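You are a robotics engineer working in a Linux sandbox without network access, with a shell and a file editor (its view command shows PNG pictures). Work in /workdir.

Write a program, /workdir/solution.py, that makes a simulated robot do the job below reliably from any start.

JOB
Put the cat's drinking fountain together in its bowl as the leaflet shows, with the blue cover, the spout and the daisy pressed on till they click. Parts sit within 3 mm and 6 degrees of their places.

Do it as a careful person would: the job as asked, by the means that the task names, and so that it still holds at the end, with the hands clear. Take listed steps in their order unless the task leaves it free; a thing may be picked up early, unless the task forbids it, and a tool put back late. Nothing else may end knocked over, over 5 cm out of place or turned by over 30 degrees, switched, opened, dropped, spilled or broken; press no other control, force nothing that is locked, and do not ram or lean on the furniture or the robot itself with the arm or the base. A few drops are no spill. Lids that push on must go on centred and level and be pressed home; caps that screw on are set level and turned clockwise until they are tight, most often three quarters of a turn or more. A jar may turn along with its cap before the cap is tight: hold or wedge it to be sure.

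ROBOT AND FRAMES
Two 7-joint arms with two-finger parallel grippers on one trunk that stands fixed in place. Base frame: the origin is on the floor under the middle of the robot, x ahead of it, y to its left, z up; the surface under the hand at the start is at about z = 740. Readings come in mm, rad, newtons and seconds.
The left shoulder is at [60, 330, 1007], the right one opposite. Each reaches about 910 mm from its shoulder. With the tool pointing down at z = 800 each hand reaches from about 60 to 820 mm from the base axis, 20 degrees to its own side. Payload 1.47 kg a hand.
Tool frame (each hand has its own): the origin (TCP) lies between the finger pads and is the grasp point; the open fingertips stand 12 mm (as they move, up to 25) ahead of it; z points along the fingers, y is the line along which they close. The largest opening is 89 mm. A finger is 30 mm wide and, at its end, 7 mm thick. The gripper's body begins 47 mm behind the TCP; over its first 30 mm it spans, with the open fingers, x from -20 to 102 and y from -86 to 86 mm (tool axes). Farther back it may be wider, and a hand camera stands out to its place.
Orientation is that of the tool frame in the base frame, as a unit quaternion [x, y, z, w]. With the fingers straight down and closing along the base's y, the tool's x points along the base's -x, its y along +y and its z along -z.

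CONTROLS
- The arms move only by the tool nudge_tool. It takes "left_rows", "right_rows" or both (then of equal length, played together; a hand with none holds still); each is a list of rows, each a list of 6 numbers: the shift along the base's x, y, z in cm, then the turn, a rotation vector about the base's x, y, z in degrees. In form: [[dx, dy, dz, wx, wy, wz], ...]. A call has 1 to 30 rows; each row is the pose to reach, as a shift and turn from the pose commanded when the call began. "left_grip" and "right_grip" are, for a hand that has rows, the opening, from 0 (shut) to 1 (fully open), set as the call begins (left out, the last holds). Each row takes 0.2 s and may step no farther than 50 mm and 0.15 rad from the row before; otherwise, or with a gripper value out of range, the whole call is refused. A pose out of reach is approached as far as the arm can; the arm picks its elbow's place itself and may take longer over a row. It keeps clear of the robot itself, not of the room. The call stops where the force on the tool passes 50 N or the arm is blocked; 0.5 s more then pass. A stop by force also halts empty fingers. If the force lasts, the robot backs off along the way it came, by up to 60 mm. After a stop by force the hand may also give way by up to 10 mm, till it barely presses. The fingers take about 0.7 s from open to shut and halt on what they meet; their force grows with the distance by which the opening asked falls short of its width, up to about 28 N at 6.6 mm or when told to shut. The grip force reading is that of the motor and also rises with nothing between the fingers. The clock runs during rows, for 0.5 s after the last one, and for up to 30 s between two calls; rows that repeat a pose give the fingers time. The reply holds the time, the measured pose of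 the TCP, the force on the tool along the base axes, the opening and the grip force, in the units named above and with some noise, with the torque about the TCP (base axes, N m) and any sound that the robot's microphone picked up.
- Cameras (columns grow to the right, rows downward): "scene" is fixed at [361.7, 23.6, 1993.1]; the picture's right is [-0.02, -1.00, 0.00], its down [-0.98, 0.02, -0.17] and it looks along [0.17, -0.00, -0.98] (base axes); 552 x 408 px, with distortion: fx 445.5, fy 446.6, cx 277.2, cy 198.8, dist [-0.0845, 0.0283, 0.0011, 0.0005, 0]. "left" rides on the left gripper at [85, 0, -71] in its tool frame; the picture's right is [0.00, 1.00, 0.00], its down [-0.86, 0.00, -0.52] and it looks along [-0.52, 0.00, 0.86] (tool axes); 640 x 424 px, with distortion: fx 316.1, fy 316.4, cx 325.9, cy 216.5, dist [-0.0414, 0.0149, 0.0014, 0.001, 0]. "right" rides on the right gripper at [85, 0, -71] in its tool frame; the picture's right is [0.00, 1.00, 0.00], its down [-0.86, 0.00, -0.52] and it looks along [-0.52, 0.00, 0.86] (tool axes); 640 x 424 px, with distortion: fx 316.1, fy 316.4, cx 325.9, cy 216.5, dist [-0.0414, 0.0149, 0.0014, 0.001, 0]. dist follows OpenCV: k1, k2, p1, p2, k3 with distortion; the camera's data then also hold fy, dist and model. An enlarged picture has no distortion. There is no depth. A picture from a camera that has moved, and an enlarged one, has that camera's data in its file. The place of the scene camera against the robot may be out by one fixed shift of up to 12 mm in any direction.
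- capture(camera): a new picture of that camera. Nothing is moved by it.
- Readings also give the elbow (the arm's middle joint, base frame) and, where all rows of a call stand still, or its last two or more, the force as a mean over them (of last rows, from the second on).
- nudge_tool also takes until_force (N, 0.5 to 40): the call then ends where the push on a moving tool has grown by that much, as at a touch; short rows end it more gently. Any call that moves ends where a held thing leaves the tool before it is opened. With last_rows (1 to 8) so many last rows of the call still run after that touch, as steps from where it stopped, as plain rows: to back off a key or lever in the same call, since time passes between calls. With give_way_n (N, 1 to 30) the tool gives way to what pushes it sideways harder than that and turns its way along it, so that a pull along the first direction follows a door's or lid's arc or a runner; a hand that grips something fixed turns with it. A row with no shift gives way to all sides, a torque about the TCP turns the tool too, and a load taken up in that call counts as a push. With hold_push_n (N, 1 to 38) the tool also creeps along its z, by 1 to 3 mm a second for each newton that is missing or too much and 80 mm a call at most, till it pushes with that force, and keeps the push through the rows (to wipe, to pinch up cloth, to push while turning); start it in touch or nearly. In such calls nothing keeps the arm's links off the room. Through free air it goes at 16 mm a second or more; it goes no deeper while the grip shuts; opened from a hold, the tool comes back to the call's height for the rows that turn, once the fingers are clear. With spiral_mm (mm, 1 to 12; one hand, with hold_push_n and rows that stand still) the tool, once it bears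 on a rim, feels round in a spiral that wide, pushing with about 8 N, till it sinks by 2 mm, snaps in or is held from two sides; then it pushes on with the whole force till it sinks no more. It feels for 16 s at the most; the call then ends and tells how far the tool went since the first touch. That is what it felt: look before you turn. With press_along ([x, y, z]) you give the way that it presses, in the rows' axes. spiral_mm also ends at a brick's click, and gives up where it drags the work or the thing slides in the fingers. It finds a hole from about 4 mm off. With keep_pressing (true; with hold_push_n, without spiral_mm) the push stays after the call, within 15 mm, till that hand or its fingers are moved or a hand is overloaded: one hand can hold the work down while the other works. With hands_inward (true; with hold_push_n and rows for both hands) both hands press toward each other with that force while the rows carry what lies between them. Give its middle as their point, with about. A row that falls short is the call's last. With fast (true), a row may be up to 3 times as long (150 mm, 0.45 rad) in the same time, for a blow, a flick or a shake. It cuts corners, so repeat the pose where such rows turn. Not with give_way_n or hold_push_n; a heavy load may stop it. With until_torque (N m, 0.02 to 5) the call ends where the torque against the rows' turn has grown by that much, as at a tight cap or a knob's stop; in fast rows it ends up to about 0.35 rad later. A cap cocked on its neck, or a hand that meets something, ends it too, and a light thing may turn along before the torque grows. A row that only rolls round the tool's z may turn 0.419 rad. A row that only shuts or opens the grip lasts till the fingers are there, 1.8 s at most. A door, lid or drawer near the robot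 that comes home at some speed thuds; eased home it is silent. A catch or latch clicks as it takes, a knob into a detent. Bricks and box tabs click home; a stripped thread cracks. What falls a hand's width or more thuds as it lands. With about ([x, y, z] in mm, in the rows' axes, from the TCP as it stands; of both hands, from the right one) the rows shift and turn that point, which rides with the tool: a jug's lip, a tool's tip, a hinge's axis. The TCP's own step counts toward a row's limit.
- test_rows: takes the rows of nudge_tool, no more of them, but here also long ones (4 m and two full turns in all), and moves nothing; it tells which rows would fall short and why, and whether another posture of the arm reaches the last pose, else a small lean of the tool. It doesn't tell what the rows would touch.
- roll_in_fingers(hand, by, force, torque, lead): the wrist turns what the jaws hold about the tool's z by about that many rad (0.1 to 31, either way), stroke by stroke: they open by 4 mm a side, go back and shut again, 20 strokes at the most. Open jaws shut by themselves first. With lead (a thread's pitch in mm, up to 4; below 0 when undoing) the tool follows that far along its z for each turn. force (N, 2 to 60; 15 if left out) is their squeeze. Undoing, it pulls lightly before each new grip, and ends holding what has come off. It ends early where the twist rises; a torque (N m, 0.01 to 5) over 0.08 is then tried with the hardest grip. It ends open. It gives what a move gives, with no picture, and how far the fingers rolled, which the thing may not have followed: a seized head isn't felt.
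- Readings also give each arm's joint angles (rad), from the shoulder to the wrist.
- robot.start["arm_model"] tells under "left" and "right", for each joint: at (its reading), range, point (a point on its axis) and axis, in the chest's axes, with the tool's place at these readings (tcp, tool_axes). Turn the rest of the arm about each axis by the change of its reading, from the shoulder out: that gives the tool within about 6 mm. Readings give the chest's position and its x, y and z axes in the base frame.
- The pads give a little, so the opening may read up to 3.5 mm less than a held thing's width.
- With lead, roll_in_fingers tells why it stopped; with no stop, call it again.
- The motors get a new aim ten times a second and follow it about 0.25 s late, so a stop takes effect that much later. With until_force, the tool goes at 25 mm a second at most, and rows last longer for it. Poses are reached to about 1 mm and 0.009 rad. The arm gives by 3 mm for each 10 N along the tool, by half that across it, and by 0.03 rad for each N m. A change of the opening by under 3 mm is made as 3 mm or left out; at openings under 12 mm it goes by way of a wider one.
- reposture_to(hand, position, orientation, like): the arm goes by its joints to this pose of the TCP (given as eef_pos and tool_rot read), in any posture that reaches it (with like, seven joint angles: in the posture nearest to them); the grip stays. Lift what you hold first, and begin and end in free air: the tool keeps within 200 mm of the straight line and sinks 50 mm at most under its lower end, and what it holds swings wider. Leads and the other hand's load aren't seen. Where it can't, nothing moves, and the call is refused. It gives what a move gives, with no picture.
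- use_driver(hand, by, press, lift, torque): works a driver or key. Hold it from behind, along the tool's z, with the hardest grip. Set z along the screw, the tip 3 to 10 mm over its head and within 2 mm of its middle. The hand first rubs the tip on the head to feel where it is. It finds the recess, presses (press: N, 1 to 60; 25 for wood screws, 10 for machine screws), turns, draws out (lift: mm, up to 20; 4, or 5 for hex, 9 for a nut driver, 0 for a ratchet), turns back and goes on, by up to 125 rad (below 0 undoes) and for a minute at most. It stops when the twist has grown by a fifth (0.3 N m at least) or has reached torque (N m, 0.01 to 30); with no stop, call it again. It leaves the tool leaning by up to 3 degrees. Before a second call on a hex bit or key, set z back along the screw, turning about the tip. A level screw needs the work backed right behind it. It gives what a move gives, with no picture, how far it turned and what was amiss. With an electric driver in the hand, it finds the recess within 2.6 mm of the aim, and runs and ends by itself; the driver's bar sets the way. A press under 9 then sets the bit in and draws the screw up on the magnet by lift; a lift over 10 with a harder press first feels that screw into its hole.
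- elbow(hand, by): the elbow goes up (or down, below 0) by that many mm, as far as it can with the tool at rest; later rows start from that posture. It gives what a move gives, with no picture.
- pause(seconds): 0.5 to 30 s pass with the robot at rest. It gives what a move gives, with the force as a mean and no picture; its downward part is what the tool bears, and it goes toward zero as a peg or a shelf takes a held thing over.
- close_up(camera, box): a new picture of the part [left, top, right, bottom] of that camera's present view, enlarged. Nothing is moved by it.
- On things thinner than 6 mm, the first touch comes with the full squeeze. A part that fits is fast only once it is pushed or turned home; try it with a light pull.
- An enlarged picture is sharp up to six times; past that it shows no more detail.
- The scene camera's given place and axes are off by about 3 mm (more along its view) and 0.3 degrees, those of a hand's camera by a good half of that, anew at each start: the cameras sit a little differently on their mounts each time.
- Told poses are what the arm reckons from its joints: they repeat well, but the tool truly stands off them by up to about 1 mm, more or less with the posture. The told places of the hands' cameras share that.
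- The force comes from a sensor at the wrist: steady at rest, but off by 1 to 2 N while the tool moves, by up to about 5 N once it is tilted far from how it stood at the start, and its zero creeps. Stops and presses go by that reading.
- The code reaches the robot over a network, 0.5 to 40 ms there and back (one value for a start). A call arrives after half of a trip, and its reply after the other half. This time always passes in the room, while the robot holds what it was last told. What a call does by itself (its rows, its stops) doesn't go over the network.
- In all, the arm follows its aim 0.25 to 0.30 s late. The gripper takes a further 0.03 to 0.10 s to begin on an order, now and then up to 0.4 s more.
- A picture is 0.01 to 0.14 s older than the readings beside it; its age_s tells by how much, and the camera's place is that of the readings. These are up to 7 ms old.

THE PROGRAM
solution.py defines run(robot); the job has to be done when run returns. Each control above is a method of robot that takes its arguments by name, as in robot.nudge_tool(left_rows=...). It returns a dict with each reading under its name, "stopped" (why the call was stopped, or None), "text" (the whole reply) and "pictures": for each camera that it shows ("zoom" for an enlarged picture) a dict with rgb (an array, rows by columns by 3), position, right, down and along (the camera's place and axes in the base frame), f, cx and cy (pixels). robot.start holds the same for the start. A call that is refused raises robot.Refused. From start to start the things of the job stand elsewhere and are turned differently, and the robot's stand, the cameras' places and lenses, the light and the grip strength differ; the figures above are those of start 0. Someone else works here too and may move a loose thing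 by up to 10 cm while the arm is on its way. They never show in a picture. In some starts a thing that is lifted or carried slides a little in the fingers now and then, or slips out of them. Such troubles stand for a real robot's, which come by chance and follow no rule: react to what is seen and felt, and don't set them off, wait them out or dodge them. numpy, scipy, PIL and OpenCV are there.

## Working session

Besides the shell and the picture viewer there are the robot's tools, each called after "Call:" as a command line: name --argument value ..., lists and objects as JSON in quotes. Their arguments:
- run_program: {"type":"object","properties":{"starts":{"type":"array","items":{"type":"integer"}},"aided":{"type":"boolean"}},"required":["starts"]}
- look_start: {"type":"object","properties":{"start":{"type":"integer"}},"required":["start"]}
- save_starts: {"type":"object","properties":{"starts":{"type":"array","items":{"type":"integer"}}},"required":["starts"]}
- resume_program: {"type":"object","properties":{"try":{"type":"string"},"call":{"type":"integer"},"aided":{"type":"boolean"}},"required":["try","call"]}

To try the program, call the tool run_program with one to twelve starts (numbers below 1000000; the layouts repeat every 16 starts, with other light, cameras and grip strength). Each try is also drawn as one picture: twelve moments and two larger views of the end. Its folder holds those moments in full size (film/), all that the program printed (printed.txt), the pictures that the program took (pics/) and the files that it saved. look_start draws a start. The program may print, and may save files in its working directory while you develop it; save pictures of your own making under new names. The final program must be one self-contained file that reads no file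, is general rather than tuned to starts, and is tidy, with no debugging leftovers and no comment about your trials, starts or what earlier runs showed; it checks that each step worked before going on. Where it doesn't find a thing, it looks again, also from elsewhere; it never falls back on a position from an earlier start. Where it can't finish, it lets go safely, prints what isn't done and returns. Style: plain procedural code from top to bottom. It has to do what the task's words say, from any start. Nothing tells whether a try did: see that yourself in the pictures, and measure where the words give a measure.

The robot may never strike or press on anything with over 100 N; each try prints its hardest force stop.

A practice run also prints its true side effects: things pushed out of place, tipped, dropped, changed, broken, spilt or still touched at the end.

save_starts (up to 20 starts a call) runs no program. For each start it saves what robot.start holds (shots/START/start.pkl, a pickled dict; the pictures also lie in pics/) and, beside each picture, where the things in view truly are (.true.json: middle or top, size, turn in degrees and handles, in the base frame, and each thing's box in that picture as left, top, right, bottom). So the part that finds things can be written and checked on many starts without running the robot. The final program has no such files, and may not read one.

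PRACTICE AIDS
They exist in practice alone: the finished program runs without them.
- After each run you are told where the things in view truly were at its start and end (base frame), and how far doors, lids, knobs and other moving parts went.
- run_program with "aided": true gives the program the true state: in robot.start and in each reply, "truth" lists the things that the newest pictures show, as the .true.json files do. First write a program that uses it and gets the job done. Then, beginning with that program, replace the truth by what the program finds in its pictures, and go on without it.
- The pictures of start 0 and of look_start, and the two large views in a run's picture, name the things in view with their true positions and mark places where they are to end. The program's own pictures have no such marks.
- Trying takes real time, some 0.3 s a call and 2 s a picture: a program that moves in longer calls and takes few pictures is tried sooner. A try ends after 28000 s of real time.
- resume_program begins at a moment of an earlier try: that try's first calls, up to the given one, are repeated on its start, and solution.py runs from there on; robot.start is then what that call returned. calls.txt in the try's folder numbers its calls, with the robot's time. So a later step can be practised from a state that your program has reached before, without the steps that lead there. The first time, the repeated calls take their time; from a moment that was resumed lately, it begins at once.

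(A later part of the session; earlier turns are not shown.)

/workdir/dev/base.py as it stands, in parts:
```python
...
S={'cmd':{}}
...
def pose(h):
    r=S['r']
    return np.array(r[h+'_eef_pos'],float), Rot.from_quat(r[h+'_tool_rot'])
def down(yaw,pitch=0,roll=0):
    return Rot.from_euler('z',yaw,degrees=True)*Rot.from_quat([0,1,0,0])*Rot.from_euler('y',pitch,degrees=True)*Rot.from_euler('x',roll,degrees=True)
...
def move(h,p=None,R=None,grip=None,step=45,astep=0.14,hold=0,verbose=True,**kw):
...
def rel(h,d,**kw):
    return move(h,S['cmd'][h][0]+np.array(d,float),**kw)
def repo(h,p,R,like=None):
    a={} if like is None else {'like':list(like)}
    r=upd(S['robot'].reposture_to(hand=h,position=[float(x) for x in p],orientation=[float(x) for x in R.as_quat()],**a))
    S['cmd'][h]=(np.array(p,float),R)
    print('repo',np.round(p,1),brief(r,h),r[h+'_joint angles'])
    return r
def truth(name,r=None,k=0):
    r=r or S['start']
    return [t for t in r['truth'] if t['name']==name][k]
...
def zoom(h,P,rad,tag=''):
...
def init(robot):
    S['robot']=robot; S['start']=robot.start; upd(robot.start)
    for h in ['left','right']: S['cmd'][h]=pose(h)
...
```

View /workdir/pics/m1.png

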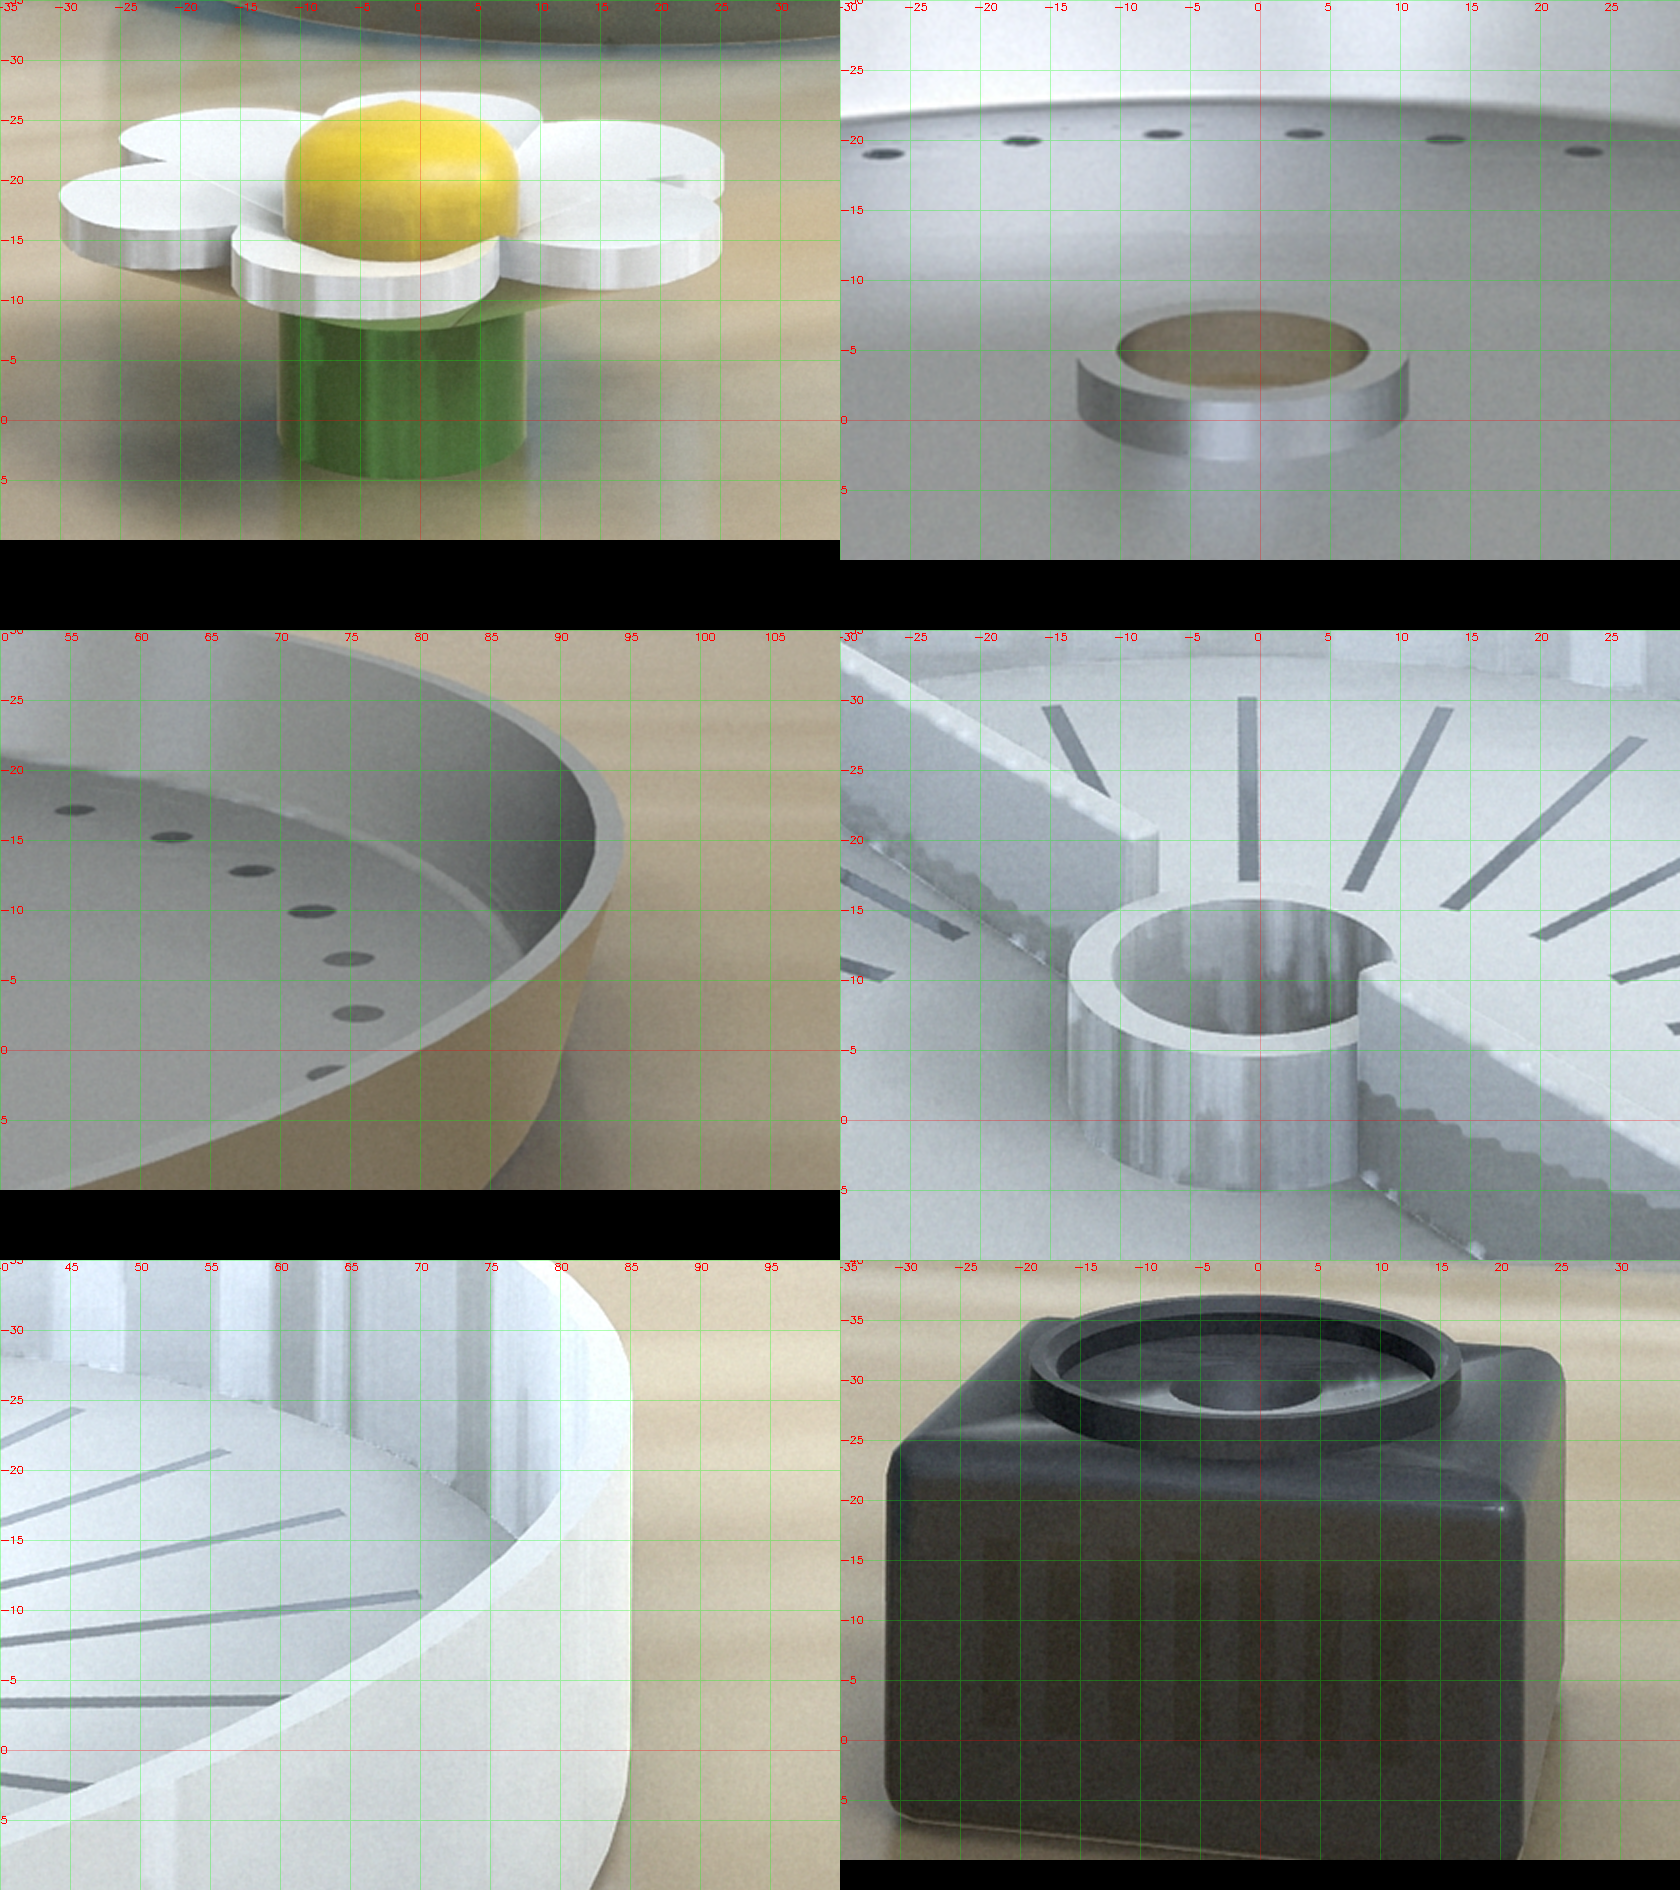

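View /workdir/pics/m2.png

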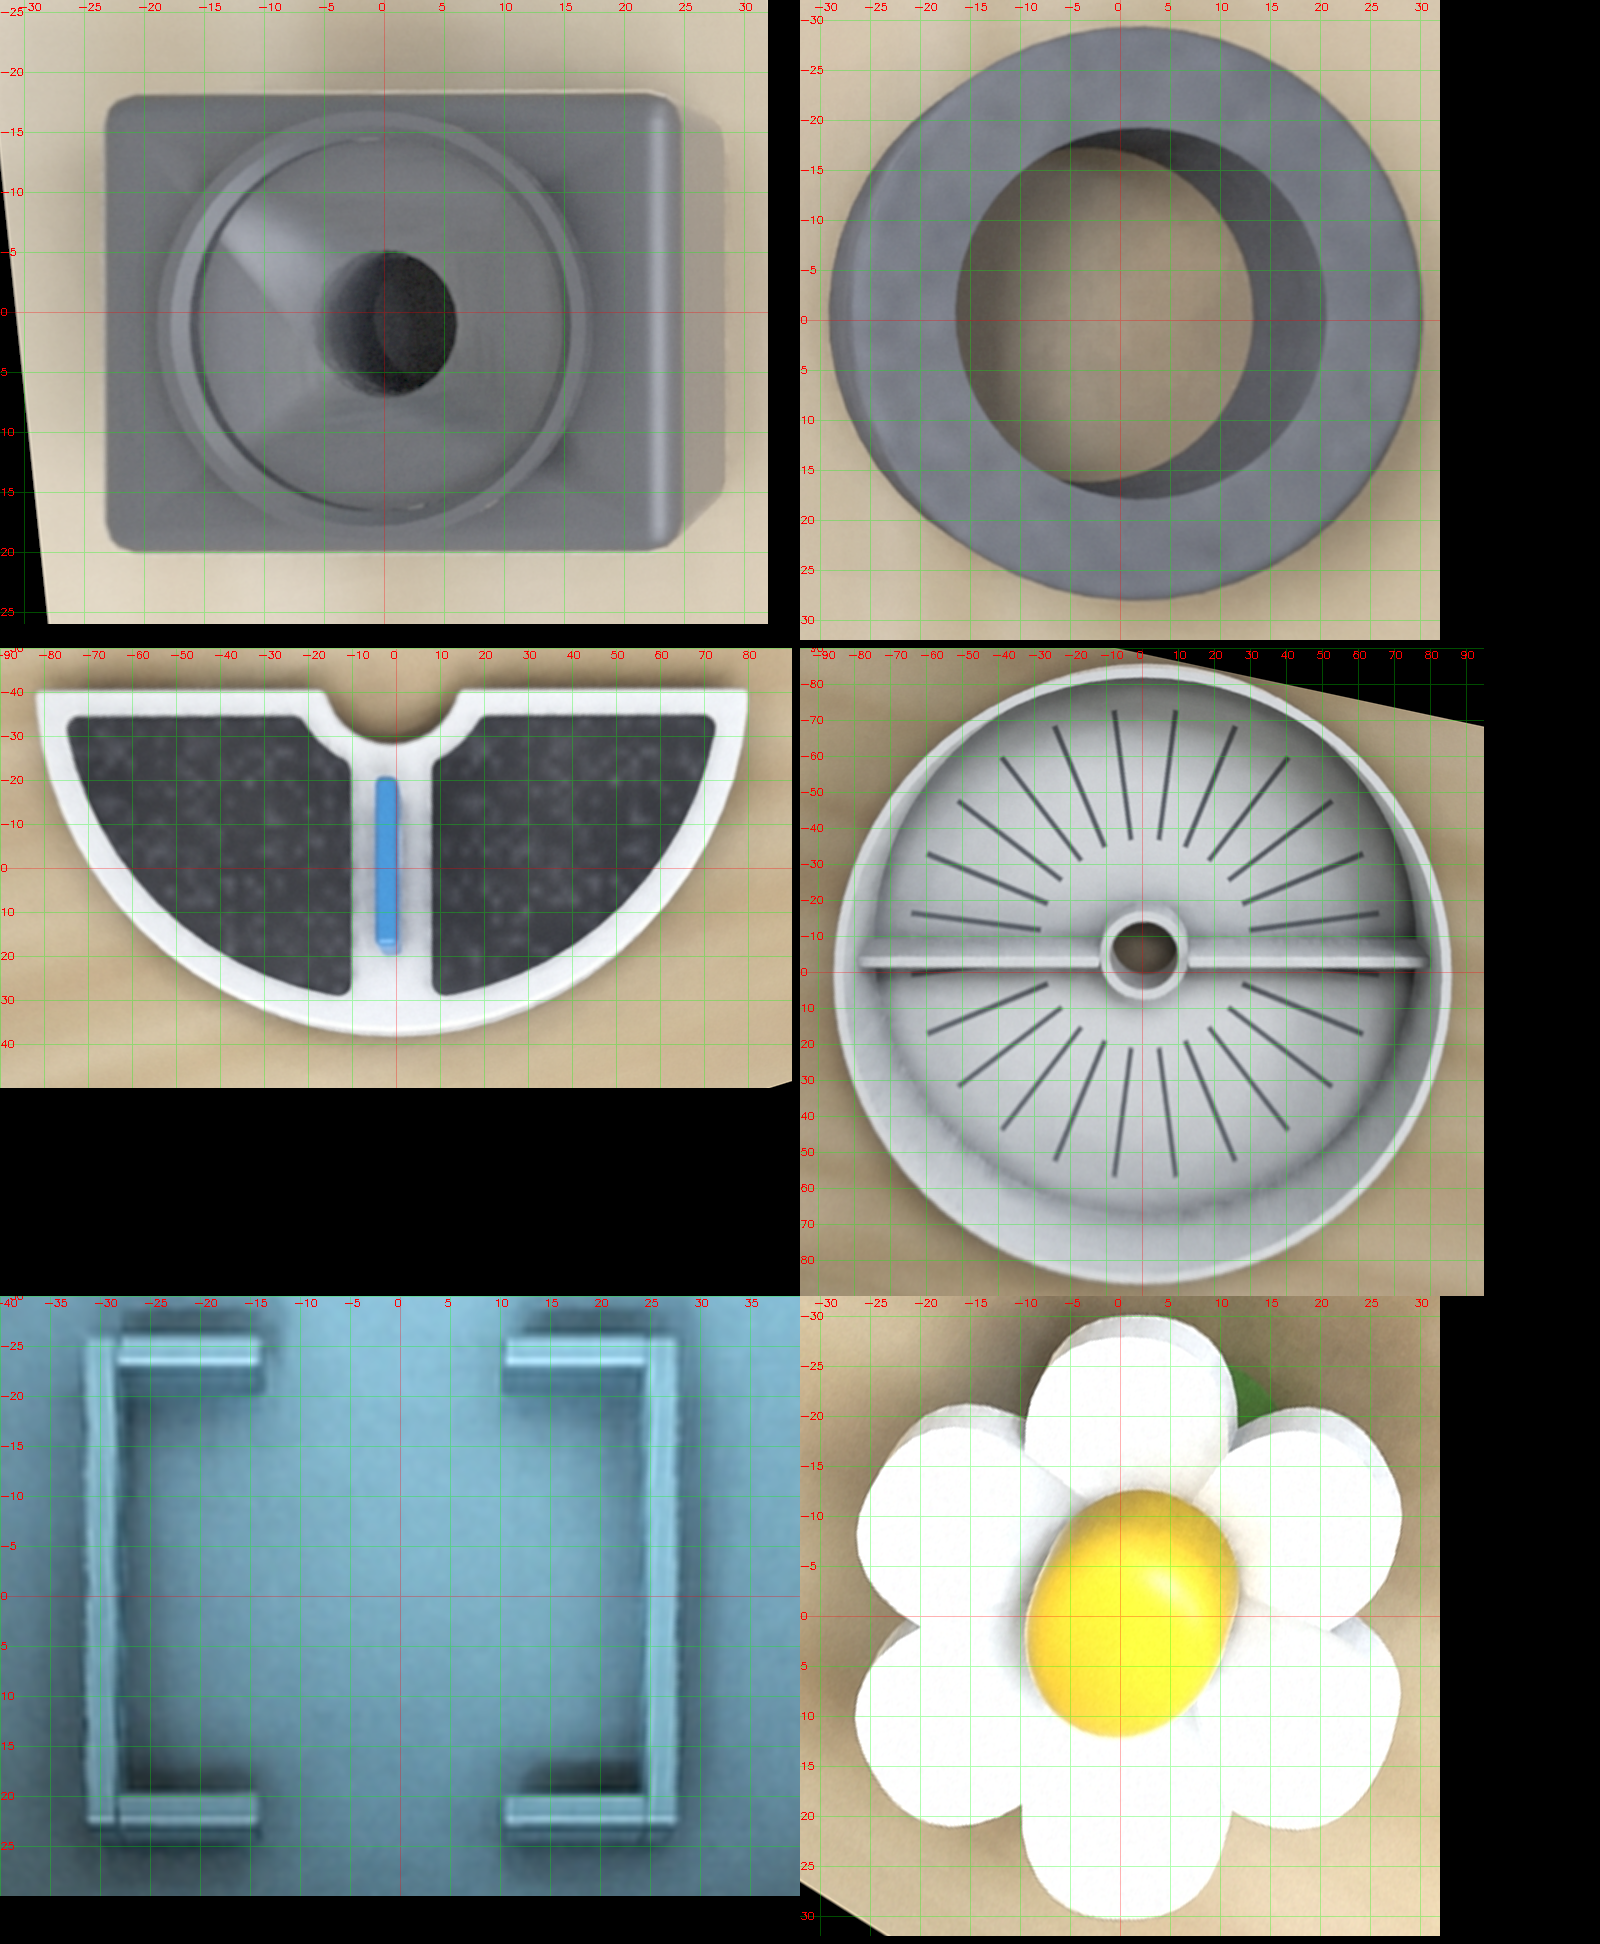

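```bash
cd /workdir; cat > dev/common.py <<'EOF'
def tipz(g): return 25.3-(51-np.sqrt(51**2-((g-20)/2)**2))
def settle(h,p,R=None,n=3,tol=0.25):
    p=np.array(p,float)
    R=S['cmd'][h][1] if R is None else R
    move(h,p,R,hold=2)
    for i in range(n):
        pm,Rm=pose(h)
        if np.linalg.norm(pm-p)<tol: break
        move(h,S['cmd'][h][0]+(p-pm),hold=1)
        print('   settled err',np.round(pose(h)[0]-p,2))
def pick(h,P,yaw,w,tip,op,tag,grip=0,rad=30,hh=15):
    z=740+tip+tipz(w)
    move(h,[P[0],P[1],920],down(yaw),grip=op)
    move(h,[P[0],P[1],z+30])
    settle(h,[P[0],P[1],z])
    zoom(h,[P[0],P[1],740+hh],rad,tag+'pre')
    move(h,grip=grip,hold=3)
    move(h,[P[0],P[1],z+20],hold=1)
    move(h,[P[0],P[1],940])
    zoom(h,[P[0],P[1],940-z+740+hh],rad,tag+'held')
    return z-740
def tr(n):
    r=S['robot'].capture(camera='scene')
    print('TRUTH',[(t['name'],t['centre'],t['yaw'],t['tilt'],t['foot_top_z']) for t in r['truth'] if n in t['name'] or 'bowl' in t['name']])
def park(h):
    s=1 if h=='left' else -1
    p=S['cmd'][h][0]
    move(h,[p[0],p[1],max(p[2],950)])
    move(h,[420,s*380,980],down(s*140))
EOF
cat > dev/e5.py <<'EOF'
def run(robot):
    init(robot)
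    c=lambda n,k=0: np.array(truth(n,k=k)['centre'])
    repo('left',[400,400,1000],down(120)); repo('right',[400,-400,1000],down(-120))
    B=np.array([630,100.])
    def put(h,yaw,off,zb,op,tag,press=0,rad=30,xy=B):
        move(h,[xy[0],xy[1],940],down(yaw))
        zoom(h,[xy[0],xy[1],zb],rad,tag+'high')
        move(h,[xy[0],xy[1],zb+off+30])
        settle(h,[xy[0],xy[1],zb+off+20])
        zoom(h,[xy[0],xy[1],zb+15],rad*1.3,tag+'over')
        move(h,[xy[0],xy[1],zb+off-8],until_force=4,step=3)
        print('BOTTOM at',pose(h)[0][2]-off)
        if press:
            for i in range(10):
                r=rel(h,[0,0,-1.2],hold=1)
                if 'heard' in r['text'] or r[h+'_force'][2]>36: break
            print('BOTTOM at',pose(h)[0][2]-off)
            move(h,pose(h)[0],hold=1)
        move(h,grip=op,hold=3)
        rel(h,[0,0,40],hold=1)
        zoom(h,[xy[0],xy[1],zb+15],rad*1.3,tag+'done')
        move(h,[xy[0],xy[1],940])
        tr(tag)
    off=pick('left',c('cordless pump motor'),182,50,14,66,'motor',rad=40)
    put('left',180,off,744,60,'motor',rad=40)
    off=pick('left',c('pump rotor'),56,18,17.5,36,'rotor',rad=20)
    put('left',180,off,758,28,'rotor',rad=25)
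    off=pick('left',c('rotor cover'),10,30,6,46,'cover',rad=25)
    put('left',180,off,774,40,'cover',press=1,rad=25)
    park('left')
    off=pick('right',c('foam ring'),-180,58,4,74,'foam',grip=54,rad=40)
    put('right',-180,off,774,66,'foam',rad=35)
    off=pick('right',c('riser spout'),-180,16,48,36,'spout',rad=50,hh=40)
    put('right',-180,off,789,30,'spout',press=1,rad=40)
    park('right')
EOF
cat dev/base.py dev/common.py dev/e5.py > solution.py
```

```text
(no output)
```

Call:
run_program --starts '[4]' --aided true

```text
start 4: the program ran to its end; ended at 165 s after 146 calls; force stops 0; side effects: none; picture: runs/007_start4/film.png
truly, at the start (base frame, mm): cordless pump motor middle [734.0, 254.0, 756.0], turned 92.0 degrees; pump rotor middle [409.0, 125.0, 753.0], turned -124.0 degrees; foam ring middle [374.0, -136.0, 749.0], turned 86.0 degrees; filter tray middle [735.0, 455.0, 753.0], turned -118.0 degrees; carbon filter middle [520.0, 307.0, 752.0], turned 153.0 degrees; carbon filter middle [473.0, -307.0, 752.0], turned 60.0 degrees; drinking dish middle [769.0, -248.0, 748.0], turned 64.0 degrees; rotor cover middle [470.0, 121.0, 753.0], turned -130.0 degrees; riser spout middle [568.0, -74.0, 779.0], turned -117.0 degrees; plastic daisy middle [435.0, -28.0, 754.0], turned -57.0 degrees; fountain bowl middle [630.0, 100.0, 785.0], turned -90.0 degrees
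truly, at the end (base frame, mm): cordless pump motor middle [630.0, 99.0, 764.0], turned 90.0 degrees; pump rotor middle [630.0, 99.0, 775.0], turned -9.0 degrees; foam ring middle [631.0, 99.0, 787.0], turned 86.0 degrees; filter tray middle [735.0, 455.0, 753.0], turned -118.0 degrees; carbon filter middle [520.0, 307.0, 752.0], turned 153.0 degrees; carbon filter middle [473.0, -307.0, 752.0], turned 60.0 degrees; drinking dish middle [769.0, -248.0, 748.0], turned 64.0 degrees; rotor cover middle [631.0, 99.0, 793.0], turned 40.0 degrees; riser spout middle [631.0, 99.0, 833.0], turned -118.0 degrees; plastic daisy middle [435.0, -28.0, 754.0], turned -57.0 degrees; fountain bowl middle [630.0, 100.0, 785.0], turned -90.0 degrees
0.3, 0.3, 5.7] M=[0.0, 0.08, -0.01] gap=16.1 gf=28.1 stop=None []
move [629.2  99.3 864.8] err [0.7 0.4 4.9] [-0.23  0.11  0.  ] t=150.5 r p=[629.9, 99.7, 869.7] F=[-0.2, -0.3, 6.7] M=[-0.01, 0.06, 0.0] gap=16.1 gf=28.3 stop=None []
move [629.2  99.3 863.6] err [0.9 0.4 6. ] [-0.11  0.   -0.  ] t=151.5 r p=[630.1, 99.7, 869.6] F=[-0.1, 0.0, 7.9] M=[0.02, 0.04, 0.01] gap=16.1 gf=27.9 stop=None []
move [629.2  99.3 862.4] err [0.8 0.7 7.1] [-0.11 -0.11 -0.12] t=152.4 r p=[630.0, 100.0, 869.5] F=[0.4, -0.1, 9.1] M=[-0.04, 0.03, 0.0] gap=16.1 gf=27.6 stop=None []
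move [629.2  99.3 861.2] err [1.1 0.7 8.3] [ 0.   -0.11 -0.11] t=153.4 r p=[630.3, 100.0, 869.5] F=[-0.2, -0.1, 10.0] M=[-0.01, 0.07, 0.0] gap=16.1 gf=27.6 stop=None []
move [630.3 100.  868.3] err [0.1 0.1 0.8] [-0.   -0.    0.11] t=154.4 r p=[630.4, 100.1, 869.1] F=[-0.8, -0.3, 10.8] M=[-0.03, 0.1, 0.0] gap=16.1 gf=28.2 stop=None []
move [630.3 100.  867.1] err [-0.3  0.   1.3] [0. 0. 0.] t=155.3 r p=[630.0, 100.0, 868.4] F=[-0.7, -0.2, 12.6] M=[-0.05, 0.12, 0.0] gap=16.1 gf=27.3 stop=None ['heard: snap']
BOTTOM at 795.1392307750364
move [630.  100.  868.4] err [-0.1 -0.3  0. ] [ 0.11 -0.    0.  ] t=156.3 r p=[629.9, 99.7, 868.4] F=[0.0, 0.3, 9.6] M=[0.08, 0.06, 0.0] gap=16.1 gf=28.0 stop=None []
move [630.  100.  868.4] err [-0.1 -0.4  0.3] [ 0.11 -0.    0.  ] t=158.7 r p=[629.9, 99.6, 868.7] F=[0.5, 0.1, 0.0] M=[-0.02, 0.06, 0.0] gap=29.4 gf=0.1 stop=None []
move [630.  100.  908.4] err [-2.6 -2.1 -9. ] [0.   0.11 0.  ] t=159.8 r p=[627.4, 97.9, 899.4] F=[0.0, 0.3, -0.2] M=[-0.05, 0.0, 0.0] gap=29.4 gf=0.0 stop=None []
move [630. 100. 940.] err [ -2.7  -2.1 -41. ] [0. 0. 0.] t=160.6 r p=[627.3, 97.9, 899.0] F=[0.1, 0.2, 0.1] M=[-0.03, 0.01, 0.0] gap=29.4 gf=0.1 stop=None ['right hand out of reach, approached as far as the arm can: row 1 (row 1: the arm is stretched; short by 41.0 mm and 0.0 rad)']
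TRUTH [('riser spout', [631.0, 99.0, 833.0], -118.0, 0, [794.0, 872.0]), ('fountain bowl', [630.0, 100.0, 785.0], -90.0, 0, [740.0, 830.0])]
move [627.3  97.9 950. ] err [ -1.5  -1.1 -43.1] [-0.11  0.11  0.  ] t=161.3 r p=[625.8, 96.8, 906.9] F=[0.1, 0.6, -0.2] M=[-0.08, 0.02, -0.01] gap=29.4 gf=0.1 stop=None ['right hand out of reach, approached as far as the arm can: row 1 (row 1: the arm is stretched; short by 18.0 mm and 0.0 rad)']
move [ 420. -380.  980.] err [-0.6  0.2  0.7] [ 0.25 -0.03  0.13] t=164.7 r p=[419.4, -379.8, 980.7] F=[-0.1, 0.3, 0.2] M=[-0.05, -0.01, 0.0] gap=29.4 gf=0.1 stop=None []
```

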